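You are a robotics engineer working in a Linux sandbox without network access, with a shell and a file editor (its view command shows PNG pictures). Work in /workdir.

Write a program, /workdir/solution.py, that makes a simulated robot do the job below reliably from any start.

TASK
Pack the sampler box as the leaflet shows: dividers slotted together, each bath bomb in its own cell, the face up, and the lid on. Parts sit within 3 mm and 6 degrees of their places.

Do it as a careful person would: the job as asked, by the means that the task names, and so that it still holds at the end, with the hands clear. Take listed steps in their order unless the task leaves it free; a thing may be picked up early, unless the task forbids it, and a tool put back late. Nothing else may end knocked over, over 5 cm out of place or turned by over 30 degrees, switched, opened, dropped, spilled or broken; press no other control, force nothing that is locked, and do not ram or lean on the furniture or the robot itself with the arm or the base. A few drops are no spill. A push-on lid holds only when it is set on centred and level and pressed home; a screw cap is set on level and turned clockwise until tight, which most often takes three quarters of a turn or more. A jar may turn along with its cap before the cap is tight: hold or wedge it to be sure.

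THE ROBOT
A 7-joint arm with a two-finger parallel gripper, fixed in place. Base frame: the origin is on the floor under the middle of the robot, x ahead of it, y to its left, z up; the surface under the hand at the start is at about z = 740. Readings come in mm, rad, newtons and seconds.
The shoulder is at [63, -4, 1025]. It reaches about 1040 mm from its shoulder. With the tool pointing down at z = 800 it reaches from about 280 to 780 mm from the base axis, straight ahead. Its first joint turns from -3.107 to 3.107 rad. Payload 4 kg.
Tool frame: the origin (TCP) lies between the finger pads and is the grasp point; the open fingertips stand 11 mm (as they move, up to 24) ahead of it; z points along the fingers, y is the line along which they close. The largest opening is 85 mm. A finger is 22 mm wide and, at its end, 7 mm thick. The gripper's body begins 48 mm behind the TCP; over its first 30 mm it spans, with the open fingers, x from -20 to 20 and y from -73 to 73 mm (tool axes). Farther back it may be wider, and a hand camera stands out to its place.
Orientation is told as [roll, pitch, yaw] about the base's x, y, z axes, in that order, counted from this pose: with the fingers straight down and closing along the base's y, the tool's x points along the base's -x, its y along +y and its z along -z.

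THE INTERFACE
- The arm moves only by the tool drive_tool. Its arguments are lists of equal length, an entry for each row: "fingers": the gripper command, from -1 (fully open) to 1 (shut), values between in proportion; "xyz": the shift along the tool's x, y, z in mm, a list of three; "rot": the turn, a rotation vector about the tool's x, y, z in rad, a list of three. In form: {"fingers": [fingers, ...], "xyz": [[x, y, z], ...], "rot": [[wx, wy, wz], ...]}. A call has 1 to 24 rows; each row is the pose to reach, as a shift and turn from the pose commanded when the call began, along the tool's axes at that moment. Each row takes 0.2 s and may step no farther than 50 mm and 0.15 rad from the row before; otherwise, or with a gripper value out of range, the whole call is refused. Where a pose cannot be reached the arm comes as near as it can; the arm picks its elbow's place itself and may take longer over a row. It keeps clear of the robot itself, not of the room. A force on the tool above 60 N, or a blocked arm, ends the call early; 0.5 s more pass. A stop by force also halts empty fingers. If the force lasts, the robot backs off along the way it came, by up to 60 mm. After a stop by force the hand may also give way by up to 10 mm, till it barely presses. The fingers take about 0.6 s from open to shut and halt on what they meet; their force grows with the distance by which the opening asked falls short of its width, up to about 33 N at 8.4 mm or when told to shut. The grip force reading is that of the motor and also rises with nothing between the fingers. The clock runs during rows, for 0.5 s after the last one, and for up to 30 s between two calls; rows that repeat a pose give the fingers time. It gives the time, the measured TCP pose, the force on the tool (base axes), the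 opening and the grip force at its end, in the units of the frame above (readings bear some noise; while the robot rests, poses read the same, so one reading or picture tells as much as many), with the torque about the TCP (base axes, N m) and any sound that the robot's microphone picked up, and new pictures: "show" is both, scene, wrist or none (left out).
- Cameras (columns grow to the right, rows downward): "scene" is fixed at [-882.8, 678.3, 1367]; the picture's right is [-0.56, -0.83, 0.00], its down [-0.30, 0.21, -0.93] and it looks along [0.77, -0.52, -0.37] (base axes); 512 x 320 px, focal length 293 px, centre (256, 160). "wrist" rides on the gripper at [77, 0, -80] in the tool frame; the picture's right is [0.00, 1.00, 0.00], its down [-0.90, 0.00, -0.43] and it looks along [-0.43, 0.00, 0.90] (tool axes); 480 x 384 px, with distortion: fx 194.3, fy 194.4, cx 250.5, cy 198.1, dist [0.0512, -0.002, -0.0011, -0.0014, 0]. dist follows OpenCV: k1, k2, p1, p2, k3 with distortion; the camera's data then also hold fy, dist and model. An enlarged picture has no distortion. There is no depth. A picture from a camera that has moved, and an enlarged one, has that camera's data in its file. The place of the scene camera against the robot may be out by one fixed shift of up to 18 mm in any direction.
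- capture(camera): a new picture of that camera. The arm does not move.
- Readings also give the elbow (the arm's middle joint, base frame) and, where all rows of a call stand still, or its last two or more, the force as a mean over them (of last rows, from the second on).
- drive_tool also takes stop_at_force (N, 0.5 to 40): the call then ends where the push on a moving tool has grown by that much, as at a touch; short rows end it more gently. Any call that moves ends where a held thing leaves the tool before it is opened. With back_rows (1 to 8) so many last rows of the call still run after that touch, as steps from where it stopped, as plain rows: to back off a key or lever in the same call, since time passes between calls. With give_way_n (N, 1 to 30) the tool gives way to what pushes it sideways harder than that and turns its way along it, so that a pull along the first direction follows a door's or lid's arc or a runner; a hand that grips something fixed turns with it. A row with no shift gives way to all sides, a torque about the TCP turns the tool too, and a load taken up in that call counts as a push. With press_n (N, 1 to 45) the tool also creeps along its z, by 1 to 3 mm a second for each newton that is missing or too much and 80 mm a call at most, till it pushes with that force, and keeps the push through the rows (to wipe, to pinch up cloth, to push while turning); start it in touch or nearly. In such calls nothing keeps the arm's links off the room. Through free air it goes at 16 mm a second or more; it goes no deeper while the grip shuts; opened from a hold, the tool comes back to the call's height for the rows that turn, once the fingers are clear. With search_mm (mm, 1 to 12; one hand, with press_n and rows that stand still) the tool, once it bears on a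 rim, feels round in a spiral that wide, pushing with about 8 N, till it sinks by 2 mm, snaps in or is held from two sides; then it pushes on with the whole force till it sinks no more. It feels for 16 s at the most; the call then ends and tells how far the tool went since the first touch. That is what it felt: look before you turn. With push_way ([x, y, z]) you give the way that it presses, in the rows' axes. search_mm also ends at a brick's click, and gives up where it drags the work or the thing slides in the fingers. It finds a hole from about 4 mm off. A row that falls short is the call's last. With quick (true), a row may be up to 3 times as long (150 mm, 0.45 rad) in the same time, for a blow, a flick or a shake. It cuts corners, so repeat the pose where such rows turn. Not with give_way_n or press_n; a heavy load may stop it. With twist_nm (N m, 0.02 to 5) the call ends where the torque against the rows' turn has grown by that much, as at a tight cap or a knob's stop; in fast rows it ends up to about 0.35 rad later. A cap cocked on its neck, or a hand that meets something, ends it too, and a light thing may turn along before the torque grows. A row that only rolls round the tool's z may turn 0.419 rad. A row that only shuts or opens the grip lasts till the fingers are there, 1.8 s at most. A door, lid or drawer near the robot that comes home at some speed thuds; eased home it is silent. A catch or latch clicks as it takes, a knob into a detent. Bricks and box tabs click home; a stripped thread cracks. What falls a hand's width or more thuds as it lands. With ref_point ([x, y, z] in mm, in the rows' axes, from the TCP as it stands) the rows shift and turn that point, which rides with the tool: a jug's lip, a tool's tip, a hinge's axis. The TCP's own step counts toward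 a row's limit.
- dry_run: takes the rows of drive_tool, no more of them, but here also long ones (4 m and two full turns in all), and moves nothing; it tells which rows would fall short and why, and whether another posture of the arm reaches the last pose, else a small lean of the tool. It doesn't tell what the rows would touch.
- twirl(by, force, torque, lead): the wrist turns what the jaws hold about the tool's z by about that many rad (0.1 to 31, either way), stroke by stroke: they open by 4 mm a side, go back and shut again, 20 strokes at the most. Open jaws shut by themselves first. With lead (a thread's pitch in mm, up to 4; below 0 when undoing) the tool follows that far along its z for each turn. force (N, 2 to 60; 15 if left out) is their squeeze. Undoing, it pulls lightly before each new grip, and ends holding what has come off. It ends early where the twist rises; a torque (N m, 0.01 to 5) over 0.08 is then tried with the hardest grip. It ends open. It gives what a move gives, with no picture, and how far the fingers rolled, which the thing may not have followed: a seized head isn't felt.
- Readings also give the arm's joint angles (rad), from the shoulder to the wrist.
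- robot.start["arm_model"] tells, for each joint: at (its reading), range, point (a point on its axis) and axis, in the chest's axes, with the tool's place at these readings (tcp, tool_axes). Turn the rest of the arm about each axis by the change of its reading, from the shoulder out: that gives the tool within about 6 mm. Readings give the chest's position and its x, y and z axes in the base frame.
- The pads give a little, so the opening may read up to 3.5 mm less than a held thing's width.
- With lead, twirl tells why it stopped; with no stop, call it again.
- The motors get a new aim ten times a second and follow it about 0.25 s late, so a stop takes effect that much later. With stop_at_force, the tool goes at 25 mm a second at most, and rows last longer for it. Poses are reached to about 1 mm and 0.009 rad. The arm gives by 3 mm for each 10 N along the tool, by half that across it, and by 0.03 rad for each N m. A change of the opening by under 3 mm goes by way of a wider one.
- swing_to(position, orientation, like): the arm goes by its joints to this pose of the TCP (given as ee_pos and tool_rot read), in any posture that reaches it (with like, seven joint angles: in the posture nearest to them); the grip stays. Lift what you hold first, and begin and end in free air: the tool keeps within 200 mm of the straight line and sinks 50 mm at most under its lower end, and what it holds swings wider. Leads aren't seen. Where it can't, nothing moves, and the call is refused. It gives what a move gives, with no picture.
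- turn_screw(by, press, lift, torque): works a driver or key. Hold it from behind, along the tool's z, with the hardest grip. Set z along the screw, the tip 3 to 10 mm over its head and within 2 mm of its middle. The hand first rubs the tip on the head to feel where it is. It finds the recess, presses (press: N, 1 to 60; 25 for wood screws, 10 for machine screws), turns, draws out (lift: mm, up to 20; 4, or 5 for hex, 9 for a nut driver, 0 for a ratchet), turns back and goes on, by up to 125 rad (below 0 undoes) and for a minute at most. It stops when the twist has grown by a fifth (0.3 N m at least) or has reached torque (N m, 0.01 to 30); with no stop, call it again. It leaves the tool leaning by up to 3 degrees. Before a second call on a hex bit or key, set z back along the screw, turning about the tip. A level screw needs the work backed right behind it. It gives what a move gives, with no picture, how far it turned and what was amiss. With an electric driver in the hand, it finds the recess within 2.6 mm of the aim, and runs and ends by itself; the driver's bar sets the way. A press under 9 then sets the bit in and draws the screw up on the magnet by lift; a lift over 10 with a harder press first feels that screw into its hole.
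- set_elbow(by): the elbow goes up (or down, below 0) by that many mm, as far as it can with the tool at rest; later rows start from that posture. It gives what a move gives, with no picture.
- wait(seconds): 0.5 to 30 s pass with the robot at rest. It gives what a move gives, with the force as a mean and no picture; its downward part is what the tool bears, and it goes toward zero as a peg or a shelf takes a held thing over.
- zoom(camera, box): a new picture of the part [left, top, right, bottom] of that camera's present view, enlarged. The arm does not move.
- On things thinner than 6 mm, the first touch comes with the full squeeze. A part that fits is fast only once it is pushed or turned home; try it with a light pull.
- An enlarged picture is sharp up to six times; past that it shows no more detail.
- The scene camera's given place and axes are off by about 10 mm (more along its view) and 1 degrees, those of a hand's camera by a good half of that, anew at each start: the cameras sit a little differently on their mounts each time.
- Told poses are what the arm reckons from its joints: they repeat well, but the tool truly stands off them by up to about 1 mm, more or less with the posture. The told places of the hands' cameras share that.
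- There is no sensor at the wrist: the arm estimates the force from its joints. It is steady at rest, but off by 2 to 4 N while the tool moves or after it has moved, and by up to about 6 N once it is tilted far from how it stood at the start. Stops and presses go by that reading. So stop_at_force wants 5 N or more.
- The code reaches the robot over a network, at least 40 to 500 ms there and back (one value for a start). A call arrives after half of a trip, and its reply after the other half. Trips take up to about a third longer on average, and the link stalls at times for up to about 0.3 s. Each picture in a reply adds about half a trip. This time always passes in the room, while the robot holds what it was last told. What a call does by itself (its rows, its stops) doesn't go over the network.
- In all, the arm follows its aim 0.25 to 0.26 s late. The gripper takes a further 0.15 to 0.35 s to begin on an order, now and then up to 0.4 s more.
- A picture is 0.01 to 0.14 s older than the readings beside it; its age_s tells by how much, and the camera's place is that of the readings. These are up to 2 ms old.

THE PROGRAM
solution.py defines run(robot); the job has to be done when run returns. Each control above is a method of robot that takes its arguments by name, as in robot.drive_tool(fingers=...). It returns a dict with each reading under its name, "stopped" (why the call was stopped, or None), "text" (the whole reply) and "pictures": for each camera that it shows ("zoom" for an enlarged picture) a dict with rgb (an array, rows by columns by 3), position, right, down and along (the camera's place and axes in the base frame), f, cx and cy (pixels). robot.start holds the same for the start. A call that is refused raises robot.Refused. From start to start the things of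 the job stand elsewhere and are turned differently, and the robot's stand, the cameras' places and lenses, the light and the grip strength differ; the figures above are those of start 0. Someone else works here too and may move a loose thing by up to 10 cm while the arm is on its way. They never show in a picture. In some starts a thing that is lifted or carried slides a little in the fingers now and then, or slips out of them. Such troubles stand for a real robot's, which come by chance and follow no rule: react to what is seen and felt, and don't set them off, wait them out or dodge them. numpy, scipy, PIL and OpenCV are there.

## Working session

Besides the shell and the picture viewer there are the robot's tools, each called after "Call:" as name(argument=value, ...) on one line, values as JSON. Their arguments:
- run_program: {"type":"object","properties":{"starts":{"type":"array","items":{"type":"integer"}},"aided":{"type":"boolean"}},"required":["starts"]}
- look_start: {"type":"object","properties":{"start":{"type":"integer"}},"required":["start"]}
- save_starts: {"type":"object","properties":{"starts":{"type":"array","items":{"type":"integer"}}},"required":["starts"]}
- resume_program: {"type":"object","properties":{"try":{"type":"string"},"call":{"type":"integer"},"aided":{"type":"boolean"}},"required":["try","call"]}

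Start 0 reads:
clock: 0.0
ee_pos: [344.6, 257.3, 990.2]
tool_rot: [0.0, 0.002, 0.002]
force: [0.0, 0.0, 0.0]
torque: [0.0, 0.0, 0.0]
finger_gap: 85.3
grip_force: 0.0
joint angles: [0.599, 0.246, -0.166, 1.766, 0.044, 1.133, 2.365]
elbow: [147.2, 52.9, 1433.2]
chest position: [-0.0, 0.0, 1024.7]
chest axes: [[1.0, 0.0, 0.0], [0.0, 1.0, 0.0], [0.0, 0.0, 1.0]]
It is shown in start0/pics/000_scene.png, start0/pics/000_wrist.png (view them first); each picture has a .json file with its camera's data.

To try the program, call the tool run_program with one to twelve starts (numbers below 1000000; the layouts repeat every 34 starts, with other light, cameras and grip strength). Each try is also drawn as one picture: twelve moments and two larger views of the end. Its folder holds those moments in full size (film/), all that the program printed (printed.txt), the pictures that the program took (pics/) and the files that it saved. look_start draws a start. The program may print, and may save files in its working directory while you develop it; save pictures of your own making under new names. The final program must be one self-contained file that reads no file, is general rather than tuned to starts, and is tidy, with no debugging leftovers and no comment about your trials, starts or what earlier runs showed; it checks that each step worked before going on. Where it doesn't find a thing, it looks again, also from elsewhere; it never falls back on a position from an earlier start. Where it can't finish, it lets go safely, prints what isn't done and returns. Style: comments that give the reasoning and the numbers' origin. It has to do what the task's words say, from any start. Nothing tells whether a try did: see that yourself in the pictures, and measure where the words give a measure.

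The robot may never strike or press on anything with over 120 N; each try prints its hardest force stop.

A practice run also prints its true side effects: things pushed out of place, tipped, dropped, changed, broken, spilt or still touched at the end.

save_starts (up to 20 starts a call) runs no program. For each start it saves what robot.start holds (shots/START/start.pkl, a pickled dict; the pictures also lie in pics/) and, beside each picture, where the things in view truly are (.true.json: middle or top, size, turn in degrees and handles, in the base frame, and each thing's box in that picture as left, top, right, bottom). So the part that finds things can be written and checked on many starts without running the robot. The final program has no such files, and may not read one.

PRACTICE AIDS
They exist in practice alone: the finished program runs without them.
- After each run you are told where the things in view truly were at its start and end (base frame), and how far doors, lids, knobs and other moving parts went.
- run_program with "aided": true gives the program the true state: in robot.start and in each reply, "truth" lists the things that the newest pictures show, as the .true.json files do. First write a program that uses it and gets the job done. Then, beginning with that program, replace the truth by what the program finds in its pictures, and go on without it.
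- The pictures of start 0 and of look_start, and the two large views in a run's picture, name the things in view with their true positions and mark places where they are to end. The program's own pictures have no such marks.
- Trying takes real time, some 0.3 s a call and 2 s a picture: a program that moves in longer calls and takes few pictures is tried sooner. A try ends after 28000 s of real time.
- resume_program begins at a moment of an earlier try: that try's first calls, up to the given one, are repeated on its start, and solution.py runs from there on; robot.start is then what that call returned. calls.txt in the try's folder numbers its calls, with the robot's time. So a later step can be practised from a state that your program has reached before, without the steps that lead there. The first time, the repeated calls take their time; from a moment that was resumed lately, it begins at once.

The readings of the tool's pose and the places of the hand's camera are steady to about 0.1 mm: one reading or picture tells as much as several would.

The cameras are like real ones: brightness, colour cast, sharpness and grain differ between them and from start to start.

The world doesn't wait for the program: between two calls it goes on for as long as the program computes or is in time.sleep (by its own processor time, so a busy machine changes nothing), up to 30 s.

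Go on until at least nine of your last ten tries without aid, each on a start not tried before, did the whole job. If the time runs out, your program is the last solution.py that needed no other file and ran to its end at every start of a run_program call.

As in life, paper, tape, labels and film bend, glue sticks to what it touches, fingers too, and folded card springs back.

```bash
cd /workdir; ls -laR . | head -50; cat start0/pics/*.json; nproc; free -g; python3 -V
```

```text
.:
total 16
drwxr-xr-x  4 agent agent 4096 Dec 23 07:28 .
drwxr-xr-x 22 root  root  4096 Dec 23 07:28 ..
drwxr-xr-x  2 agent agent 4096 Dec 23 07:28 pics
drwxr-xr-x  3 agent agent 4096 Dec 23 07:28 start0

./pics:
total 8
drwxr-xr-x 2 agent agent 4096 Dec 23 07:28 .
drwxr-xr-x 4 agent agent 4096 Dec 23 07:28 ..

./start0:
total 12
drwxr-xr-x 3 agent agent 4096 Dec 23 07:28 .
drwxr-xr-x 4 agent agent 4096 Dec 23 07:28 ..
drwxr-xr-x 2 agent agent 4096 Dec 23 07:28 pics

./start0/pics:
total 528
drwxr-xr-x 2 agent agent   4096 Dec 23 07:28 .
drwxr-xr-x 3 agent agent   4096 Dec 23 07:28 ..
-rw-r--r-- 1 agent agent    197 Jan  1  1970 000_scene.json
-rw-r--r-- 1 agent agent 280979 Jan  1  1970 000_scene.png
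-rw-r--r-- 1 agent agent    272 Jan  1  1970 000_wrist.json
-rw-r--r-- 1 agent agent 240506 Jan  1  1970 000_wrist.png
{"position": [-882.8, 678.3, 1367.0], "right": [-0.5638, -0.8259, 0.0], "down": [-0.3023, 0.2063, -0.9306], "along": [0.7686, -0.5247, -0.366], "f": 293.2, "cx": 256.0, "cy": 160.0, "age_s": 0.042}{"position": [267.0, 257.4, 1070.2], "right": [-0.0001, 1.0, -0.0016], "down": [0.9038, 0.0008, 0.428], "along": [0.428, -0.0014, -0.9038], "f": 194.3, "cx": 250.5, "cy": 198.1, "fy": 194.4, "dist": [0.0512, -0.002, -0.0011, -0.0014, 0], "model": "radial", "age_s": 0.016}2
               total        used        free      shared  buff/cache   available
Mem:               3           0           3           0           0           3
Swap:              0           0           0
Python 3.13.15
```

View /workdir/start0/pics/000_scene.png

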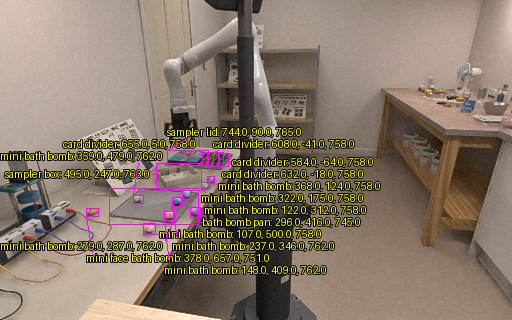

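View /workdir/start0/pics/000_wrist.png

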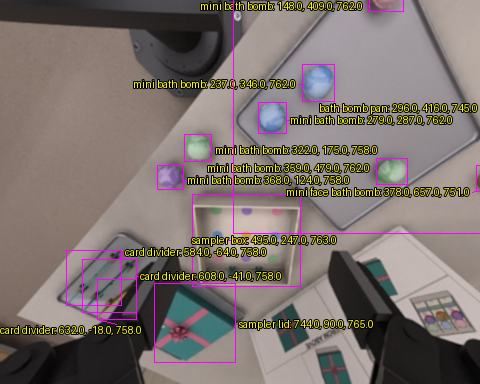

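Call:
save_starts(starts=[0,1,2,3,4,5,6,7,8,9,10,11,12,13,14,15,16,17,18,19])

```text
shots/0: start.pkl, pics/000_scene.true.json, pics/000_wrist.true.json
shots/1: start.pkl, pics/000_scene.true.json, pics/000_wrist.true.json
shots/2: start.pkl, pics/000_scene.true.json, pics/000_wrist.true.json
shots/3: start.pkl, pics/000_scene.true.json, pics/000_wrist.true.json
shots/4: start.pkl, pics/000_scene.true.json, pics/000_wrist.true.json
shots/5: start.pkl, pics/000_scene.true.json, pics/000_wrist.true.json
shots/6: start.pkl, pics/000_scene.true.json, pics/000_wrist.true.json
shots/7: start.pkl, pics/000_scene.true.json, pics/000_wrist.true.json
shots/8: start.pkl, pics/000_scene.true.json, pics/000_wrist.true.json
shots/9: start.pkl, pics/000_scene.true.json, pics/000_wrist.true.json
shots/10: start.pkl, pics/000_scene.true.json, pics/000_wrist.true.json
shots/11: start.pkl, pics/000_scene.true.json, pics/000_wrist.true.json
shots/12: start.pkl, pics/000_scene.true.json, pics/000_wrist.true.json
shots/13: start.pkl, pics/000_scene.true.json, pics/000_wrist.true.json
shots/14: start.pkl, pics/000_scene.true.json, pics/000_wrist.true.json
shots/15: start.pkl, pics/000_scene.true.json, pics/000_wrist.true.json
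shots/16: start.pkl, pics/000_scene.true.json, pics/000_wrist.true.json
shots/17: start.pkl, pics/000_scene.true.json, pics/000_wrist.true.json
shots/18: start.pkl, pics/000_scene.true.json, pics/000_wrist.true.json
shots/19: start.pkl, pics/000_scene.true.json, pics/000_wrist.true.json
```

Call:
look_start(start=1)

```text
clock: 0.0
ee_pos: [441.5, -129.7, 1071.2]
tool_rot: [0.002, -0.002, 0.0]
force: [0.0, 0.0, 0.0]
torque: [0.0, 0.0, 0.0]
finger_gap: 85.0
grip_force: 0.0
joint angles: [-0.007, 0.225, 0.419, 1.534, -0.096, 1.401, -2.71]
elbow: [156.9, -6.9, 1434.1]
chest position: [-0.0, -0.0, 1024.6]
chest axes: [[1.0, 0.0, 0.0], [0.0, 1.0, 0.0], [0.0, 0.0, 1.0]]
pictures: runs/002_start1/pics/000_scene.png, runs/002_start1/pics/000_wrist.png
```

```bash
cd /workdir; ls -R shots/0; cat shots/0/pics/000_scene.true.json; echo; cat shots/0/pics/000_wrist.true.json; python3 -c "
import pickle
d=pickle.load(open('shots/0/start.pkl','rb'))
for k,v in d.items():
    if k=='pictures':
        for c,p in v.items(): print(c,{a:(b if a!='rgb' else b.shape) for a,b in p.items()})
    else: print(k,repr(v))
"; pip list 2>/dev/null
```

```text
shots/0:
pics
start.pkl

shots/0/pics:
000_scene.json
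000_scene.png
000_scene.true.json
000_wrist.json
000_wrist.png
000_wrist.true.json
{"time_s": 0.0, "things": [{"name": "sampler box", "centre": [495.0, 247.0, 763.0], "size": [174.0, 174.0, 46.0], "yaw": -1.0, "tilt": 0, "foot_top_z": [740.0, 786.0], "box": [156, 163, 201, 190]}, {"name": "card divider", "centre": [584.0, -64.0, 758.0], "size": [166.0, 3.0, 28.0], "yaw": -46.0, "tilt": 0, "foot_top_z": [744.0, 772.0], "box": [219, 153, 228, 166]}, {"name": "card divider", "centre": [608.0, -41.0, 758.0], "size": [166.0, 3.0, 28.0], "yaw": -46.0, "tilt": 0, "foot_top_z": [744.0, 772.0], "box": [213, 152, 223, 166]}, {"name": "card divider", "centre": [632.0, -18.0, 758.0], "size": [166.0, 3.0, 28.0], "yaw": -46.0, "tilt": 0, "foot_top_z": [744.0, 772.0], "box": [207, 152, 218, 166]}, {"name": "card divider", "centre": [655.0, 5.0, 758.0], "size": [166.0, 3.0, 28.0], "yaw": -46.0, "tilt": 0, "foot_top_z": [744.0, 772.0], "box": [202, 152, 213, 165]}, {"name": "mini bath bomb", "centre": [107.0, 500.0, 758.0], "size": [40.0, 40.0, 36.0], "yaw": -79.0, "tilt": 0, "foot_top_z": [740.0, 776.0], "box": [143, 223, 155, 234]}, {"name": "mini bath bomb", "centre": [237.0, 346.0, 762.0], "size": [40.0, 40.0, 36.0], "yaw": -17.0, "tilt": 0, "foot_top_z": [744.0, 780.0], "box": [172, 197, 182, 206]}, {"name": "mini bath bomb", "centre": [359.0, 479.0, 762.0], "size": [40.0, 40.0, 36.0], "yaw": 35.0, "tilt": 0, "foot_top_z": [744.0, 780.0], "box": [133, 195, 143, 203]}, {"name": "mini bath bomb", "centre": [368.0, 124.0, 758.0], "size": [40.0, 40.0, 36.0], "yaw": 49.0, "tilt": 0, "foot_top_z": [740.0, 776.0], "box": [207, 176, 214, 183]}, {"name": "mini face bath bomb", "centre": [378.0, 657.0, 751.0], "size": [42.0, 42.0, 21.0], "yaw": -132.0, "tilt": 0, "foot_top_z": [740.0, 761.0],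 "box": [86, 208, 98, 216]}, {"name": "mini bath bomb", "centre": [122.0, 312.0, 758.0], "size": [40.0, 40.0, 36.0], "yaw": -73.0, "tilt": 0, "foot_top_z": [740.0, 776.0], "box": [190, 207, 200, 217]}, {"name": "mini bath bomb", "centre": [322.0, 175.0, 758.0], "size": [40.0, 40.0, 36.0], "yaw": -37.0, "tilt": 0, "foot_top_z": [740.0, 776.0], "box": [201, 182, 209, 189]}, {"name": "mini bath bomb", "centre": [279.0, 287.0, 762.0], "size": [40.0, 40.0, 36.0], "yaw": -164.0, "tilt": 0, "foot_top_z": [744.0, 780.0], "box": [182, 190, 191, 199]}, {"name": "mini bath bomb", "centre": [148.0, 409.0, 762.0], "size": [40.0, 40.0, 36.0], "yaw": 75.0, "tilt": 0, "foot_top_z": [744.0, 780.0], "box": [164, 211, 174, 220]}, {"name": "sampler lid", "centre": [744.0, 90.0, 765.0], "size": [182.0, 182.0, 43.0], "yaw": -46.0, "tilt": 0, "foot_top_z": [744.0, 787.0], "box": [167, 150, 208, 165]}, {"name": "bath bomb pan", "centre": [296.0, 416.0, 745.0], "size": [250.0, 290.0, 11.0], "yaw": -45.0, "tilt": 0, "foot_top_z": [740.0, 751.0], "box": [109, 188, 198, 224]}]}
{"time_s": 0.0, "things": [{"name": "sampler box", "centre": [495.0, 247.0, 763.0], "size": [174.0, 174.0, 46.0], "yaw": -1.0, "tilt": 0, "foot_top_z": [740.0, 786.0], "box": [192, 194, 300, 286]}, {"name": "card divider", "centre": [584.0, -64.0, 758.0], "size": [166.0, 3.0, 28.0], "yaw": -46.0, "tilt": 0, "foot_top_z": [744.0, 772.0], "box": [66, 250, 121, 305]}, {"name": "card divider", "centre": [608.0, -41.0, 758.0], "size": [166.0, 3.0, 28.0], "yaw": -46.0, "tilt": 0, "foot_top_z": [744.0, 772.0], "box": [82, 259, 136, 312]}, {"name": "card divider", "centre": [632.0, -18.0, 758.0], "size": [166.0, 3.0, 28.0], "yaw": -46.0, "tilt": 0, "foot_top_z": [744.0, 772.0], "box": [97, 279, 136, 319]}, {"name": "card divider", "centre":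 [655.0, 5.0, 758.0], "size": [166.0, 3.0, 28.0], "yaw": -46.0, "tilt": 0, "foot_top_z": [744.0, 772.0]}, {"name": "mini bath bomb", "centre": [107.0, 500.0, 758.0], "size": [40.0, 40.0, 36.0], "yaw": -79.0, "tilt": 0, "foot_top_z": [740.0, 776.0]}, {"name": "mini bath bomb", "centre": [237.0, 346.0, 762.0], "size": [40.0, 40.0, 36.0], "yaw": -17.0, "tilt": 0, "foot_top_z": [744.0, 780.0], "box": [302, 64, 334, 101]}, {"name": "mini bath bomb", "centre": [359.0, 479.0, 762.0], "size": [40.0, 40.0, 36.0], "yaw": 35.0, "tilt": 0, "foot_top_z": [744.0, 780.0], "box": [376, 158, 407, 184]}, {"name": "mini bath bomb", "centre": [368.0, 124.0, 758.0], "size": [40.0, 40.0, 36.0], "yaw": 49.0, "tilt": 0, "foot_top_z": [740.0, 776.0], "box": [157, 165, 183, 189]}, {"name": "mini face bath bomb", "centre": [378.0, 657.0, 751.0], "size": [42.0, 42.0, 21.0], "yaw": -132.0, "tilt": 0, "foot_top_z": [740.0, 761.0], "box": [476, 165, 502, 191]}, {"name": "mini bath bomb", "centre": [122.0, 312.0, 758.0], "size": [40.0, 40.0, 36.0], "yaw": -73.0, "tilt": 0, "foot_top_z": [740.0, 776.0]}, {"name": "mini bath bomb", "centre": [322.0, 175.0, 758.0], "size": [40.0, 40.0, 36.0], "yaw": -37.0, "tilt": 0, "foot_top_z": [740.0, 776.0], "box": [184, 134, 211, 161]}, {"name": "mini bath bomb", "centre": [279.0, 287.0, 762.0], "size": [40.0, 40.0, 36.0], "yaw": -164.0, "tilt": 0, "foot_top_z": [744.0, 780.0], "box": [258, 102, 286, 133]}, {"name": "mini bath bomb", "centre": [148.0, 409.0, 762.0], "size": [40.0, 40.0, 36.0], "yaw": 75.0, "tilt": 0, "foot_top_z": [744.0, 780.0], "box": [369, -4, 403, 11]}, {"name": "sampler lid", "centre": [744.0, 90.0, 765.0], "size": [182.0, 182.0, 43.0], "yaw": -46.0, "tilt": 0, "foot_top_z": [744.0, 787.0], "box": [154, 283, 235, 362]}, {"name": "bath bomb pan",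 "centre": [296.0, 416.0, 745.0], "size": [250.0, 290.0, 11.0], "yaw": -45.0, "tilt": 0, "foot_top_z": [740.0, 751.0], "box": [233, -10, 492, 233]}]}stopped None
text 'clock: 0.0\nee_pos: [344.6, 257.3, 990.2]\ntool_rot: [0.0, 0.002, 0.002]\nforce: [0.0, 0.0, 0.0]\ntorque: [0.0, 0.0, 0.0]\nfinger_gap: 85.3\ngrip_force: 0.0\njoint angles: [0.599, 0.246, -0.166, 1.766, 0.044, 1.133, 2.365]\nelbow: [147.2, 52.9, 1433.2]\nchest position: [-0.0, 0.0, 1024.7]\nchest axes: [[1.0, 0.0, 0.0], [0.0, 1.0, 0.0], [0.0, 0.0, 1.0]]'
clock 0.0
ee_pos [344.6, 257.3, 990.2]
tool_rot [0.0, 0.002, 0.002]
force [0.0, 0.0, 0.0]
torque [0.0, 0.0, 0.0]
finger_gap 85.3
grip_force 0.0
joint angles [0.599, 0.246, -0.166, 1.766, 0.044, 1.133, 2.365]
elbow [147.2, 52.9, 1433.2]
chest position [-0.0, 0.0, 1024.7]
chest axes [[1.0, 0.0, 0.0], [0.0, 1.0, 0.0], [0.0, 0.0, 1.0]]
scene {'position': array([-882.8,  678.3, 1367. ]), 'right': array([-0.5638, -0.8259,  0.    ]), 'down': array([-0.3023,  0.2063, -0.9306]), 'along': array([ 0.7686, -0.5247, -0.366 ]), 'f': 293.2, 'cx': 256.0, 'cy': 160.0, 'age_s': 0.042, 'rgb': (320, 512, 3)}
wrist {'position': array([ 267. ,  257.4, 1070.2]), 'right': array([-1.0e-04,  1.0e+00, -1.6e-03]), 'down': array([9.038e-01, 8.000e-04, 4.280e-01]), 'along': array([ 0.428 , -0.0014, -0.9038]), 'f': 194.3, 'cx': 250.5, 'cy': 198.1, 'fy': 194.4, 'dist': array([ 0.0512, -0.002 , -0.0011, -0.0014,  0.    ]), 'model': 'radial', 'age_s': 0.016, 'rgb': (384, 480, 3)}
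arm_model {'at': [0.59935, 0.24679, -0.16528, 1.7668, 0.04416, 1.13289, 2.36422], 'range': [[-3.05433, 3.05433], [-2.19911, 2.19911], [-3.05433, 3.05433], [0.03491, 2.53073], [-3.05433, 3.05433], [-2.04204, 2.04204], [-3.05433, 3.05433]], 'point': [[60.0, 0.0, -128.4], [63.0, -4.4, 0.0], [109.1, 19.3, 204.0], [147.1, 52.9, 408.3], [277.0, 190.0, 319.9], [345.2, 257.4, 274.9], [344.9, 257.4, 107.4]], 'axis': [[0.0, 0.0, 1.0], [-0.564, 0.8257, 0.0], [-0.2017, -0.1378, -0.9697], [-0.6881, 0.7245, 0.0402], [-0.6444, -0.6356, 0.4251], [-0.7022, 0.712, 0.0002], [0.001, 0.0008, 1.0]], 'slides': [False, False, False, False, False, False, False], 'tcp': [344.7, 257.3, -34.6], 'tool_axes': [[-1.0, -0.0011, 0.001], [-0.0011, 1.0, -0.0008], [-0.001, -0.0008, -1.0]]}
```

View /workdir/runs/002_start1/pics/000_wrist.png

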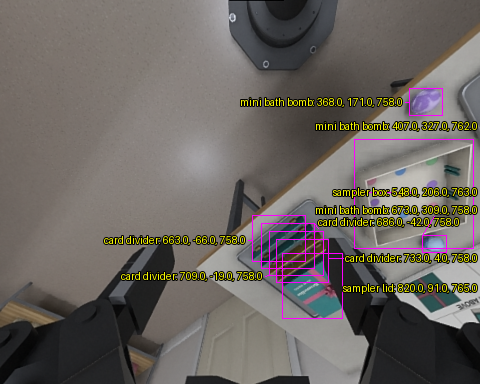

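View /workdir/runs/002_start1/pics/000_scene.png

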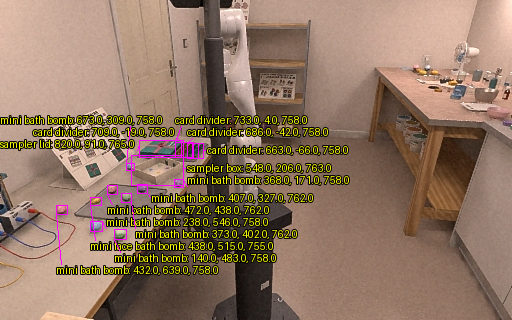

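Call:
save_starts(starts=[20,21,22,23,24,25,26,27,28,29,30,31,32,33])

```text
shots/20: start.pkl, pics/000_scene.true.json, pics/000_wrist.true.json
shots/21: start.pkl, pics/000_scene.true.json, pics/000_wrist.true.json
shots/22: start.pkl, pics/000_scene.true.json, pics/000_wrist.true.json
shots/23: start.pkl, pics/000_scene.true.json, pics/000_wrist.true.json
shots/24: start.pkl, pics/000_scene.true.json, pics/000_wrist.true.json
shots/25: start.pkl, pics/000_scene.true.json, pics/000_wrist.true.json
shots/26: start.pkl, pics/000_scene.true.json, pics/000_wrist.true.json
shots/27: start.pkl, pics/000_scene.true.json, pics/000_wrist.true.json
shots/28: start.pkl, pics/000_scene.true.json, pics/000_wrist.true.json
shots/29: start.pkl, pics/000_scene.true.json, pics/000_wrist.true.json
shots/30: start.pkl, pics/000_scene.true.json, pics/000_wrist.true.json
shots/31: start.pkl, pics/000_scene.true.json, pics/000_wrist.true.json
shots/32: start.pkl, pics/000_scene.true.json, pics/000_wrist.true.json
shots/33: start.pkl, pics/000_scene.true.json, pics/000_wrist.true.json
```

```bash
cd /workdir; python3 -c "
import json,pickle
for s in range(20):
    d=pickle.load(open(f'shots/{s}/start.pkl','rb'))
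    t=json.load(open(f'shots/{s}/pics/000_scene.true.json'))['things']
    print('==',s,d['ee_pos'],d['tool_rot'],d['chest position'],d['joint angles'])
    nb=0
    for x in t:
        if x['name']=='mini bath bomb':
            nb+=1; continue
        print('   ',x['name'],x['centre'],x['size'],x['yaw'],x['tilt'],x['foot_top_z'])
    print('    bombs',nb,[tuple(int(v) for v in x['centre']) for x in t if x['name']=='mini bath bomb'], set(tuple(x['size']) for x in t if x['name']=='mini bath bomb'))
"
```

```text
== 0 [344.6, 257.3, 990.2] [0.0, 0.002, 0.002] [-0.0, 0.0, 1024.7] [0.599, 0.246, -0.166, 1.766, 0.044, 1.133, 2.365]
    sampler box [495.0, 247.0, 763.0] [174.0, 174.0, 46.0] -1.0 0 [740.0, 786.0]
    card divider [584.0, -64.0, 758.0] [166.0, 3.0, 28.0] -46.0 0 [744.0, 772.0]
    card divider [608.0, -41.0, 758.0] [166.0, 3.0, 28.0] -46.0 0 [744.0, 772.0]
    card divider [632.0, -18.0, 758.0] [166.0, 3.0, 28.0] -46.0 0 [744.0, 772.0]
    card divider [655.0, 5.0, 758.0] [166.0, 3.0, 28.0] -46.0 0 [744.0, 772.0]
    mini face bath bomb [378.0, 657.0, 751.0] [42.0, 42.0, 21.0] -132.0 0 [740.0, 761.0]
    sampler lid [744.0, 90.0, 765.0] [182.0, 182.0, 43.0] -46.0 0 [744.0, 787.0]
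    bath bomb pan [296.0, 416.0, 745.0] [250.0, 290.0, 11.0] -45.0 0 [740.0, 751.0]
    bombs 8 [(107, 500, 758), (237, 346, 762), (359, 479, 762), (368, 124, 758), (122, 312, 758), (322, 175, 758), (279, 287, 762), (148, 409, 762)] {(40.0, 40.0, 36.0)}
== 1 [441.5, -129.7, 1071.2] [0.002, -0.002, 0.0] [-0.0, -0.0, 1024.6] [-0.007, 0.225, 0.419, 1.534, -0.096, 1.401, -2.71]
    sampler box [548.0, 206.0, 763.0] [174.0, 174.0, 46.0] 112.0 0 [740.0, 786.0]
    card divider [663.0, -66.0, 758.0] [166.0, 3.0, 28.0] -45.0 0 [744.0, 772.0]
    card divider [686.0, -42.0, 758.0] [166.0, 3.0, 28.0] -45.0 0 [744.0, 772.0]
    card divider [709.0, -19.0, 758.0] [166.0, 3.0, 28.0] -45.0 0 [744.0, 772.0]
    card divider [733.0, 4.0, 758.0] [166.0, 3.0, 28.0] -45.0 0 [744.0, 772.0]
    mini face bath bomb [438.0, 515.0, 755.0] [42.0, 42.0, 21.0] -17.0 0 [744.0, 765.0]
    sampler lid [820.0, 91.0, 765.0] [182.0, 182.0, 43.0] -45.0 0 [744.0, 787.0]
    bombs 8 [(472, 438, 762), (238, 546, 758), (373, 402, 762), (368, 171, 758), (407, 327, 762), (140, 483, 758), (673, 309, 758), (432, 639, 758)] {(40.0, 40.0, 36.0)}
== 2 [79.9, 452.2, 1066.7] [0.001, -0.002, 0.0] [0.1, 0.1, 1024.7] [1.485, 0.344, -0.058, 1.37, 0.021, 1.426, 1.599]
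    sampler box [588.0, 300.0, 763.0] [174.0, 174.0, 46.0] 140.0 0 [740.0, 786.0]
    card divider [617.0, -35.0, 758.0] [166.0, 3.0, 28.0] -47.0 0 [744.0, 772.0]
    card divider [641.0, -12.0, 758.0] [166.0, 3.0, 28.0] -47.0 0 [744.0, 772.0]
    card divider [665.0, 10.0, 758.0] [166.0, 3.0, 28.0] -47.0 0 [744.0, 772.0]
    card divider [689.0, 33.0, 758.0] [166.0, 3.0, 28.0] -47.0 0 [744.0, 772.0]
    mini face bath bomb [264.0, 525.0, 755.0] [42.0, 42.0, 21.0] -104.0 0 [744.0, 765.0]
    sampler lid [778.0, 117.0, 765.0] [182.0, 182.0, 43.0] -47.0 0 [744.0, 787.0]
    bath bomb pan [332.0, 452.0, 745.0] [250.0, 290.0, 11.0] -45.0 0 [740.0, 751.0]
    bombs 6 [(547, 594, 758), (454, 477, 762), (108, 441, 758), (346, 463, 762), (397, 404, 762), (360, 256, 758)] {(40.0, 40.0, 36.0)}
== 3 [90.7, 450.5, 1040.6] [0.002, -0.002, 0.001] [-0.0, 0.2, 1024.8] [1.497, 0.351, -0.005, 1.445, 0.003, 1.344, 1.639]
    sampler box [442.0, 326.0, 763.0] [174.0, 174.0, 46.0] -70.0 0 [740.0, 786.0]
    card divider [500.0, 13.0, 758.0] [166.0, 3.0, 28.0] -50.0 0 [744.0, 772.0]
    card divider [525.0, 34.0, 758.0] [166.0, 3.0, 28.0] -50.0 0 [744.0, 772.0]
    card divider [550.0, 56.0, 758.0] [166.0, 3.0, 28.0] -50.0 0 [744.0, 772.0]
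    card divider [575.0, 77.0, 758.0] [166.0, 3.0, 28.0] -50.0 0 [744.0, 772.0]
    mini face bath bomb [255.0, 624.0, 755.0] [42.0, 42.0, 21.0] 57.0 0 [744.0, 765.0]
    sampler lid [669.0, 156.0, 765.0] [182.0, 182.0, 43.0] -50.0 0 [744.0, 787.0]
    bath bomb pan [226.0, 487.0, 745.0] [250.0, 290.0, 11.0] -45.0 0 [740.0, 751.0]
    bombs 8 [(337, 194, 758), (238, 513, 762), (139, 332, 758), (167, 552, 762), (138, 642, 758), (287, 255, 758), (180, 466, 762), (84, 394, 758)] {(40.0, 40.0, 36.0)}
== 4 [244.9, 392.4, 1069.9] [0.0, 0.0, 0.0] [-0.1, 0.1, 1024.9] [1.126, 0.297, -0.003, 1.426, 0.002, 1.417, 2.012]
    sampler box [665.0, 374.0, 763.0] [174.0, 174.0, 46.0] -121.0 0 [740.0, 786.0]
    card divider [698.0, 29.0, 758.0] [166.0, 3.0, 28.0] -42.0 0 [744.0, 772.0]
    card divider [720.0, 53.0, 758.0] [166.0, 3.0, 28.0] -42.0 0 [744.0, 772.0]
    card divider [742.0, 78.0, 758.0] [166.0, 3.0, 28.0] -42.0 0 [744.0, 772.0]
    card divider [764.0, 102.0, 758.0] [166.0, 3.0, 28.0] -42.0 0 [744.0, 772.0]
    mini face bath bomb [487.0, 571.0, 755.0] [42.0, 42.0, 21.0] -161.0 0 [744.0, 765.0]
    sampler lid [847.0, 194.0, 765.0] [182.0, 182.0, 43.0] -42.0 0 [744.0, 787.0]
    bath bomb pan [402.0, 523.0, 745.0] [250.0, 290.0, 11.0] -45.0 0 [740.0, 751.0]
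    bombs 8 [(578, 163, 758), (376, 310, 758), (518, 724, 758), (184, 548, 758), (431, 531, 762), (411, 405, 762), (460, 324, 758), (500, 256, 758)] {(40.0, 40.0, 36.0)}
== 5 [457.5, -47.2, 1066.7] [-0.002, -0.002, 0.002] [-0.1, -0.1, 1024.8] [-2.403, -0.675, -1.48, 1.517, -0.677, 1.669, -2.271]
    sampler box [438.0, 228.0, 763.0] [174.0, 174.0, 46.0] 46.0 0 [740.0, 786.0]
    card divider [614.0, -31.0, 758.0] [166.0, 3.0, 28.0] -40.0 0 [744.0, 772.0]
    card divider [635.0, -6.0, 758.0] [166.0, 3.0, 28.0] -40.0 0 [744.0, 772.0]
    card divider [656.0, 19.0, 758.0] [166.0, 3.0, 28.0] -40.0 0 [744.0, 772.0]
    card divider [677.0, 45.0, 758.0] [166.0, 3.0, 28.0] -40.0 0 [744.0, 772.0]
    mini face bath bomb [179.0, 365.0, 751.0] [42.0, 42.0, 21.0] -13.0 0 [740.0, 761.0]
    sampler lid [755.0, 140.0, 765.0] [182.0, 182.0, 43.0] -40.0 0 [744.0, 787.0]
    divider pan [707.0, 82.0, 747.0] [250.0, 345.0, 14.0] -40.0 0 [740.0, 754.0]
    bombs 8 [(470, 404, 758), (486, 631, 758), (541, 440, 758), (301, 272, 758), (165, 641, 758), (80, 590, 758), (591, 395, 758), (243, 409, 762)] {(40.0, 40.0, 36.0)}
== 6 [375.2, 261.2, 1015.2] [0.0, 0.0, 0.0] [0.0, -0.0, 1024.8] [0.497, 0.286, -0.251, 1.634, 0.075, 1.23, 2.377]
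    sampler box [562.0, 211.0, 763.0] [174.0, 174.0, 46.0] -48.0 0 [740.0, 786.0]
    card divider [649.0, -63.0, 758.0] [166.0, 3.0, 28.0] -44.0 0 [744.0, 772.0]
    card divider [672.0, -39.0, 758.0] [166.0, 3.0, 28.0] -44.0 0 [744.0, 772.0]
    card divider [695.0, -16.0, 758.0] [166.0, 3.0, 28.0] -44.0 0 [744.0, 772.0]
    card divider [719.0, 8.0, 758.0] [166.0, 3.0, 28.0] -44.0 0 [744.0, 772.0]
    mini face bath bomb [580.0, 404.0, 751.0] [42.0, 42.0, 21.0] 139.0 0 [740.0, 761.0]
    sampler lid [805.0, 96.0, 765.0] [182.0, 182.0, 43.0] -44.0 0 [744.0, 787.0]
    bath bomb pan [364.0, 442.0, 745.0] [250.0, 290.0, 11.0] -50.0 0 [740.0, 751.0]
    bombs 7 [(689, 275, 758), (344, 441, 762), (421, 486, 762), (474, 84, 758), (471, 401, 762), (375, 197, 758), (394, 365, 762)] {(40.0, 40.0, 36.0)}
== 7 [493.5, 125.7, 987.1] [0.0, -0.002, 0.0] [0.2, -0.2, 1024.8] [-0.283, 0.543, -0.897, 1.543, 0.438, 1.267, 2.466]
    sampler box [609.0, 346.0, 763.0] [174.0, 174.0, 46.0] -170.0 0 [740.0, 786.0]
    card divider [658.0, 3.0, 758.0] [166.0, 3.0, 28.0] -46.0 0 [744.0, 772.0]
    card divider [682.0, 26.0, 758.0] [166.0, 3.0, 28.0] -46.0 0 [744.0, 772.0]
    card divider [705.0, 49.0, 758.0] [166.0, 3.0, 28.0] -46.0 0 [744.0, 772.0]
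    card divider [729.0, 72.0, 758.0] [166.0, 3.0, 28.0] -46.0 0 [744.0, 772.0]
    mini face bath bomb [345.0, 358.0, 755.0] [42.0, 42.0, 21.0] 71.0 0 [744.0, 765.0]
    sampler lid [817.0, 157.0, 765.0] [182.0, 182.0, 43.0] -46.0 0 [744.0, 787.0]
    divider pan [763.0, 105.0, 747.0] [250.0, 345.0, 14.0] -46.0 0 [740.0, 754.0]
    bombs 8 [(245, 468, 762), (319, 532, 762), (378, 573, 762), (472, 611, 758), (325, 281, 758), (489, 233, 758), (414, 516, 762), (245, 659, 758)] {(40.0, 40.0, 36.0)}
== 8 [88.0, 450.9, 998.8] [-0.002, 0.0, 0.0] [-0.1, -0.0, 1024.7] [1.464, 0.384, -0.059, 1.536, 0.023, 1.225, 1.614]
    sampler box [532.0, 376.0, 763.0] [174.0, 174.0, 46.0] -37.0 0 [740.0, 786.0]
    card divider [593.0, 63.0, 758.0] [166.0, 3.0, 28.0] -47.0 0 [744.0, 772.0]
    card divider [617.0, 85.0, 758.0] [166.0, 3.0, 28.0] -47.0 0 [744.0, 772.0]
    card divider [641.0, 108.0, 758.0] [166.0, 3.0, 28.0] -47.0 0 [744.0, 772.0]
    card divider [665.0, 131.0, 758.0] [166.0, 3.0, 28.0] -47.0 0 [744.0, 772.0]
    mini face bath bomb [351.0, 642.0, 755.0] [42.0, 42.0, 21.0] -131.0 0 [744.0, 765.0]
    sampler lid [754.0, 215.0, 765.0] [182.0, 182.0, 43.0] -47.0 0 [744.0, 787.0]
    bath bomb pan [296.0, 558.0, 745.0] [250.0, 290.0, 11.0] -45.0 0 [740.0, 751.0]
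    bombs 8 [(368, 278, 758), (236, 583, 762), (147, 681, 758), (319, 500, 762), (383, 762, 758), (282, 668, 762), (414, 565, 762), (481, 535, 758)] {(40.0, 40.0, 36.0)}
== 9 [472.5, 268.4, 1020.8] [0.0, 0.0, 0.004] [-0.2, -0.1, 1024.8] [0.401, 0.476, -0.281, 1.335, 0.131, 1.346, 2.463]
    sampler box [478.0, 304.0, 763.0] [174.0, 174.0, 46.0] 45.0 0 [740.0, 786.0]
    card divider [615.0, 71.0, 758.0] [166.0, 3.0, 28.0] -59.0 0 [744.0, 772.0]
    card divider [643.0, 88.0, 758.0] [166.0, 3.0, 28.0] -59.0 0 [744.0, 772.0]
    card divider [672.0, 105.0, 758.0] [166.0, 3.0, 28.0] -59.0 0 [744.0, 772.0]
    card divider [700.0, 122.0, 758.0] [166.0, 3.0, 28.0] -59.0 0 [744.0, 772.0]
    mini face bath bomb [420.0, 520.0, 755.0] [42.0, 42.0, 21.0] -124.0 0 [744.0, 765.0]
    sampler lid [806.0, 185.0, 765.0] [182.0, 182.0, 43.0] -59.0 0 [744.0, 787.0]
    bath bomb pan [332.0, 523.0, 745.0] [250.0, 290.0, 11.0] -45.0 0 [740.0, 751.0]
    divider pan [741.0, 147.0, 747.0] [250.0, 345.0, 14.0] -59.0 0 [740.0, 754.0]
    sampler leaflet [712.0, 527.0, 873.0] [420.0, 193.0, 265.0] 44.0 0 [740.0, 1005.0]
    bombs 5 [(580, 405, 761), (318, 387, 762), (468, 642, 758), (301, 486, 762), (546, 462, 761)] {(40.0, 40.0, 36.0)}
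== 10 [204.7, 412.0, 985.8] [0.002, -0.002, 0.0] [0.1, 0.1, 1024.8] [1.182, 0.36, -0.068, 1.616, 0.028, 1.164, 1.885]
    sampler box [651.0, 360.0, 763.0] [174.0, 174.0, 46.0] 70.0 0 [740.0, 786.0]
    card divider [767.0, 100.0, 758.0] [166.0, 3.0, 28.0] -45.0 0 [744.0, 772.0]
    mini face bath bomb [416.0, 736.0, 751.0] [42.0, 42.0, 21.0] -37.0 0 [740.0, 761.0]
    sampler lid [853.0, 187.0, 765.0] [182.0, 182.0, 43.0] -45.0 0 [744.0, 787.0]
    bath bomb pan [402.0, 522.0, 745.0] [250.0, 290.0, 11.0] -45.0 0 [740.0, 751.0]
    bombs 8 [(422, 424, 762), (354, 567, 762), (542, 515, 762), (474, 290, 758), (152, 532, 758), (326, 418, 762), (458, 493, 762), (241, 622, 758)] {(40.0, 40.0, 36.0)}
== 11 [433.2, 153.8, 1087.5] [0.0, 0.0, 0.0] [0.0, -0.1, 1024.8] [-0.354, 0.405, -1.114, 1.449, 0.361, 1.51, 2.395]
    sampler box [575.0, 413.0, 763.0] [174.0, 174.0, 46.0] 58.0 0 [740.0, 786.0]
    card divider [663.0, 76.0, 758.0] [166.0, 3.0, 28.0] -45.0 0 [744.0, 772.0]
    card divider [686.0, 99.0, 758.0] [166.0, 3.0, 28.0] -45.0 0 [744.0, 772.0]
    card divider [709.0, 122.0, 758.0] [166.0, 3.0, 28.0] -45.0 0 [744.0, 772.0]
    card divider [733.0, 146.0, 758.0] [166.0, 3.0, 28.0] -45.0 0 [744.0, 772.0]
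    mini face bath bomb [219.0, 678.0, 751.0] [42.0, 42.0, 21.0] 63.0 0 [740.0, 761.0]
    sampler lid [820.0, 233.0, 765.0] [182.0, 182.0, 43.0] -45.0 0 [744.0, 787.0]
    bombs 8 [(398, 620, 762), (354, 532, 762), (438, 774, 758), (426, 347, 758), (500, 696, 758), (435, 253, 758), (386, 460, 762), (333, 659, 762)] {(40.0, 40.0, 36.0)}
== 12 [437.6, 125.0, 1004.3] [0.0, -0.002, 0.0] [-0.1, -0.0, 1024.8] [-0.344, 0.391, -0.918, 1.681, 0.326, 1.232, 2.492]
    sampler box [540.0, 403.0, 763.0] [174.0, 174.0, 46.0] 75.0 0 [740.0, 786.0]
    card divider [614.0, 43.0, 758.0] [166.0, 3.0, 28.0] -46.0 0 [744.0, 772.0]
    card divider [637.0, 66.0, 758.0] [166.0, 3.0, 28.0] -46.0 0 [744.0, 772.0]
    card divider [661.0, 89.0, 758.0] [166.0, 3.0, 28.0] -46.0 0 [744.0, 772.0]
    card divider [685.0, 112.0, 758.0] [166.0, 3.0, 28.0] -46.0 0 [744.0, 772.0]
    mini face bath bomb [410.0, 769.0, 751.0] [42.0, 42.0, 21.0] -102.0 0 [740.0, 761.0]
    sampler lid [774.0, 197.0, 765.0] [182.0, 182.0, 43.0] -46.0 0 [744.0, 787.0]
    divider pan [720.0, 145.0, 747.0] [250.0, 345.0, 14.0] -46.0 0 [740.0, 754.0]
    bombs 8 [(293, 573, 762), (119, 664, 758), (101, 524, 758), (353, 344, 758), (188, 401, 758), (266, 470, 762), (213, 595, 762), (469, 229, 758)] {(40.0, 40.0, 36.0)}
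== 13 [325.0, 325.8, 1070.0] [0.003, -0.002, 0.0] [0.1, 0.0, 1025.0] [0.862, 0.264, -0.03, 1.473, 0.007, 1.403, 2.25]
    sampler box [618.0, 279.0, 763.0] [174.0, 174.0, 46.0] -45.0 0 [740.0, 786.0]
    card divider [729.0, -69.0, 758.0] [166.0, 3.0, 28.0] -43.0 0 [744.0, 772.0]
    card divider [752.0, -45.0, 758.0] [166.0, 3.0, 28.0] -43.0 0 [744.0, 772.0]
    card divider [774.0, -20.0, 758.0] [166.0, 3.0, 28.0] -43.0 0 [744.0, 772.0]
    card divider [797.0, 4.0, 758.0] [166.0, 3.0, 28.0] -43.0 0 [744.0, 772.0]
    mini face bath bomb [443.0, 402.0, 755.0] [42.0, 42.0, 21.0] 140.0 0 [744.0, 765.0]
    sampler lid [881.0, 93.0, 765.0] [182.0, 182.0, 43.0] -43.0 0 [744.0, 787.0]
    bath bomb pan [398.0, 456.0, 745.0] [250.0, 290.0, 11.0] -46.0 0 [740.0, 751.0]
    bombs 8 [(707, 371, 758), (457, 219, 758), (196, 512, 758), (496, 521, 762), (249, 369, 758), (569, 124, 758), (285, 453, 762), (415, 575, 762)] {(40.0, 40.0, 36.0)}
== 14 [46.8, 457.4, 1002.5] [0.0, 0.0, 0.0] [-0.0, -0.1, 1024.7] [1.573, 0.391, -0.035, 1.51, 0.014, 1.239, 1.531]
    sampler box [541.0, 342.0, 763.0] [174.0, 174.0, 46.0] 127.0 0 [740.0, 786.0]
    card divider [637.0, 27.0, 758.0] [166.0, 3.0, 28.0] -44.0 0 [744.0, 772.0]
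    card divider [661.0, 51.0, 758.0] [166.0, 3.0, 28.0] -44.0 0 [744.0, 772.0]
    card divider [684.0, 74.0, 758.0] [166.0, 3.0, 28.0] -44.0 0 [744.0, 772.0]
    card divider [707.0, 98.0, 758.0] [166.0, 3.0, 28.0] -44.0 0 [744.0, 772.0]
    mini face bath bomb [296.0, 598.0, 755.0] [42.0, 42.0, 21.0] 121.0 0 [744.0, 765.0]
    sampler lid [793.0, 186.0, 765.0] [182.0, 182.0, 43.0] -44.0 0 [744.0, 787.0]
    bath bomb pan [332.0, 523.0, 745.0] [250.0, 290.0, 11.0] -45.0 0 [740.0, 751.0]
    bombs 8 [(490, 693, 758), (194, 586, 759), (384, 260, 758), (296, 387, 762), (206, 405, 758), (462, 532, 762), (320, 518, 762), (108, 531, 758)] {(40.0, 40.0, 36.0)}
== 15 [312.9, 336.7, 1001.5] [0.0, 0.0, 0.0] [0.1, -0.1, 1024.7] [0.922, 0.311, -0.003, 1.634, 0.002, 1.199, 2.217]
    sampler box [548.0, 265.0, 763.0] [174.0, 174.0, 46.0] 45.0 0 [740.0, 786.0]
    card divider [679.0, -92.0, 758.0] [166.0, 3.0, 28.0] -42.0 0 [744.0, 772.0]
    card divider [701.0, -67.0, 758.0] [166.0, 3.0, 28.0] -42.0 0 [744.0, 772.0]
    card divider [723.0, -42.0, 758.0] [166.0, 3.0, 28.0] -42.0 0 [744.0, 772.0]
    card divider [745.0, -18.0, 758.0] [166.0, 3.0, 28.0] -42.0 0 [744.0, 772.0]
    mini face bath bomb [494.0, 622.0, 751.0] [42.0, 42.0, 21.0] 22.0 0 [740.0, 761.0]
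    sampler lid [826.0, 74.0, 765.0] [182.0, 182.0, 43.0] -42.0 0 [744.0, 787.0]
    bath bomb pan [367.0, 416.0, 745.0] [250.0, 290.0, 11.0] -45.0 0 [740.0, 751.0]
    bombs 8 [(432, 138, 758), (198, 448, 759), (364, 431, 762), (392, 193, 758), (392, 529, 762), (226, 328, 759), (235, 543, 758), (486, 411, 762)] {(40.0, 40.0, 36.0)}
== 16 [465.0, 213.5, 1003.5] [0.0, 0.0, 0.002] [-0.0, -0.0, 1024.8] [0.073, 0.466, -0.63, 1.491, 0.281, 1.278, 2.409]
    sampler box [676.0, 311.0, 763.0] [174.0, 174.0, 46.0] -40.0 0 [740.0, 786.0]
    card divider [733.0, 5.0, 758.0] [166.0, 3.0, 28.0] -45.0 0 [744.0, 772.0]
    card divider [757.0, 28.0, 758.0] [166.0, 3.0, 28.0] -45.0 0 [744.0, 772.0]
    card divider [780.0, 52.0, 758.0] [166.0, 3.0, 28.0] -45.0 0 [744.0, 772.0]
    card divider [803.0, 75.0, 758.0] [166.0, 3.0, 28.0] -45.0 0 [744.0, 772.0]
    mini face bath bomb [228.0, 510.0, 751.0] [42.0, 42.0, 21.0] 148.0 0 [740.0, 761.0]
    sampler lid [890.0, 162.0, 765.0] [182.0, 182.0, 43.0] -45.0 0 [744.0, 787.0]
    bath bomb pan [438.0, 487.0, 745.0] [250.0, 290.0, 11.0] -45.0 0 [740.0, 751.0]
    bombs 8 [(523, 197, 758), (320, 432, 762), (287, 621, 758), (484, 532, 762), (535, 619, 759), (494, 274, 758), (457, 403, 762), (407, 461, 762)] {(40.0, 40.0, 36.0)}
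== 17 [448.3, 102.5, 1060.6] [0.0, -0.002, 0.0] [0.1, -0.1, 1024.8] [-0.51, 0.428, -1.14, 1.529, 0.391, 1.435, 2.492]
    sampler box [598.0, 407.0, 763.0] [174.0, 174.0, 46.0] -52.0 0 [740.0, 786.0]
    card divider [678.0, 117.0, 758.0] [166.0, 3.0, 28.0] -47.0 0 [744.0, 772.0]
    card divider [702.0, 140.0, 758.0] [166.0, 3.0, 28.0] -47.0 0 [744.0, 772.0]
    card divider [726.0, 163.0, 758.0] [166.0, 3.0, 28.0] -47.0 0 [744.0, 772.0]
    card divider [750.0, 185.0, 758.0] [166.0, 3.0, 28.0] -47.0 0 [744.0, 772.0]
    mini face bath bomb [368.0, 407.0, 751.0] [42.0, 42.0, 21.0] -55.0 0 [740.0, 761.0]
    sampler lid [839.0, 270.0, 765.0] [182.0, 182.0, 43.0] -47.0 0 [744.0, 787.0]
    bombs 8 [(421, 367, 758), (325, 492, 762), (450, 466, 758), (271, 773, 758), (500, 822, 758), (549, 242, 758), (380, 599, 762), (198, 737, 758)] {(40.0, 40.0, 36.0)}
== 18 [381.2, 250.4, 986.9] [0.0, 0.0, -0.002] [-0.1, -0.0, 1025.0] [0.473, 0.307, -0.246, 1.702, 0.082, 1.143, 2.398]
    sampler box [426.0, 230.0, 763.0] [174.0, 174.0, 46.0] -6.0 0 [740.0, 786.0]
    card divider [543.0, -25.0, 758.0] [166.0, 3.0, 28.0] -47.0 0 [744.0, 772.0]
    card divider [567.0, -3.0, 758.0] [166.0, 3.0, 28.0] -47.0 0 [744.0, 772.0]
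    card divider [591.0, 20.0, 758.0] [166.0, 3.0, 28.0] -47.0 0 [744.0, 772.0]
    card divider [615.0, 43.0, 758.0] [166.0, 3.0, 28.0] -47.0 0 [744.0, 772.0]
    mini face bath bomb [289.0, 578.0, 755.0] [42.0, 42.0, 21.0] 170.0 0 [744.0, 765.0]
    sampler lid [704.0, 127.0, 765.0] [182.0, 182.0, 43.0] -47.0 0 [744.0, 787.0]
    bath bomb pan [261.0, 452.0, 745.0] [250.0, 290.0, 11.0] -45.0 0 [740.0, 751.0]
    bombs 8 [(297, 441, 762), (73, 562, 758), (151, 582, 758), (283, 324, 762), (185, 359, 762), (141, 421, 762), (378, 459, 762), (521, 399, 758)] {(40.0, 40.0, 36.0)}
== 19 [423.1, 179.9, 1081.5] [0.0, 0.0, 0.0] [-0.0, 0.0, 1024.7] [0.042, 0.271, -0.555, 1.471, 0.143, 1.44, 2.541]
    sampler box [410.0, 259.0, 763.0] [174.0, 174.0, 46.0] -50.0 0 [740.0, 786.0]
    card divider [616.0, 6.0, 758.0] [166.0, 3.0, 28.0] -42.0 0 [744.0, 772.0]
    card divider [638.0, 31.0, 758.0] [166.0, 3.0, 28.0] -42.0 0 [744.0, 772.0]
    card divider [660.0, 56.0, 758.0] [166.0, 3.0, 28.0] -42.0 0 [744.0, 772.0]
    card divider [682.0, 80.0, 758.0] [166.0, 3.0, 28.0] -42.0 0 [744.0, 772.0]
    sampler lid [764.0, 172.0, 765.0] [182.0, 182.0, 43.0] -42.0 0 [744.0, 787.0]
    divider pan [714.0, 116.0, 747.0] [250.0, 345.0, 14.0] -42.0 0 [740.0, 754.0]
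    bombs 8 [(351, 432, 762), (283, 325, 762), (113, 570, 758), (194, 349, 758), (387, 559, 762), (475, 448, 758), (558, 379, 761), (283, 410, 762)] {(40.0, 40.0, 36.0)}
```

```bash
cd /workdir; ls; python3 -c "
import pickle,cv2,numpy as np
ims=[]
for s in [0,7,9,13,16,19]:
    d=pickle.load(open(f'shots/{s}/start.pkl','rb'))
    ims.append(d['pictures']['wrist']['rgb'][:,:,::-1])
cv2.imwrite('pics/m.png',np.vstack([np.hstack(ims[:3]),np.hstack(ims[3:])]))
"; python3 -c "
import json,pickle
for s in range(34):
    t=json.load(open(f'/workdir/shots/{s}/pics/000_scene.true.json'))['things']+json.load(open(f'/workdir/shots/{s}/pics/000_wrist.true.json'))['things']
    o={}
    for x in t:
        o.setdefault(x['name'],set()).add((tuple(int(v) for v in x['centre']),x['yaw']))
    import math
    f=lambda n:[(c[:2],int(y),int(math.hypot(*c[:2]))) for c,y in o.get(n,[])]
    print(s,'box',f('sampler box'),'lid',f('sampler lid'),'leaf',f('sampler leaflet'),'nb',len(o.get('mini bath bomb',[])),'r',min(x[2] for x in f('mini bath bomb')+f('mini face bath bomb')),max(x[2] for x in f('mini bath bomb')+f('mini face bath bomb')), set(o)-{'sampler box','sampler lid','sampler leaflet','mini bath bomb','mini face bath bomb','card divider','bath bomb pan','divider pan'})
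"
```

```text
pics
runs
shots
start0
0 box [((495, 247), -1, 553)] lid [((744, 90), -46, 749)] leaf [] nb 8 r 335 757 set()
1 box [((548, 206), 112, 585)] lid [((820, 91), -45, 825)] leaf [] nb 8 r 405 771 set()
2 box [((588, 300), 140, 660)] lid [((778, 117), -47, 786)] leaf [] nb 6 r 441 807 set()
3 box [((442, 326), -70, 549)] lid [((669, 156), -50, 686)] leaf [] nb 8 r 359 674 set()
4 box [((665, 374), -121, 762)] lid [((847, 194), -42, 868)] leaf [] nb 8 r 487 890 set()
5 box [((438, 228), 46, 493)] lid [((755, 140), -40, 767)] leaf [] nb 8 r 405 796 set()
6 box [((562, 211), -48, 600)] lid [((805, 96), -44, 810)] leaf [] nb 7 r 423 741 set()
7 box [((609, 346), -170, 700)] lid [((817, 157), -46, 831)] leaf [] nb 8 r 429 772 set()
8 box [((532, 376), -37, 651)] lid [((754, 215), -47, 784)] leaf [] nb 8 r 461 852 set()
9 box [((478, 304), 45, 566)] lid [((806, 185), -59, 826)] leaf [((712, 527), 44, 885)] nb 5 r 500 794 set()
10 box [((651, 360), 70, 743)] lid [((853, 187), -45, 873)] leaf [] nb 8 r 530 845 set()
11 box [((575, 413), 58, 707)] lid [((820, 233), -45, 852)] leaf [] nb 8 r 503 889 set()
12 box [((540, 403), 75, 673)] lid [((774, 197), -46, 798)] leaf [] nb 8 r 442 871 set()
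13 box [((618, 279), -45, 678)] lid [((881, 93), -43, 885)] leaf [] nb 8 r 445 798 set()
14 box [((541, 342), 127, 640)] lid [((793, 186), -44, 814)] leaf [] nb 8 r 454 848 set()
15 box [((548, 265), 45, 608)] lid [((826, 74), -42, 829)] leaf [] nb 8 r 398 794 set()
16 box [((676, 311), -40, 744)] lid [((890, 162), -45, 904)] leaf [] nb 8 r 537 818 set()
17 box [((598, 407), -52, 723)] lid [((839, 270), -47, 881)] leaf [] nb 8 r 548 962 set()
18 box [((426, 230), -6, 484)] lid [((704, 127), -47, 715)] leaf [] nb 8 r 403 656 set()
19 box [((410, 259), -50, 484)] lid [((764, 172), -42, 783)] leaf [] nb 8 r 399 679 set()Traceback (most recent call last):
  File "<string>", line 7, in <module>
    o.setdefault(x['name'],set()).add((tuple(int(v) for v in x['centre']),x['yaw']))
                                                                          ~^^^^^^^
KeyError: 'yaw'
```

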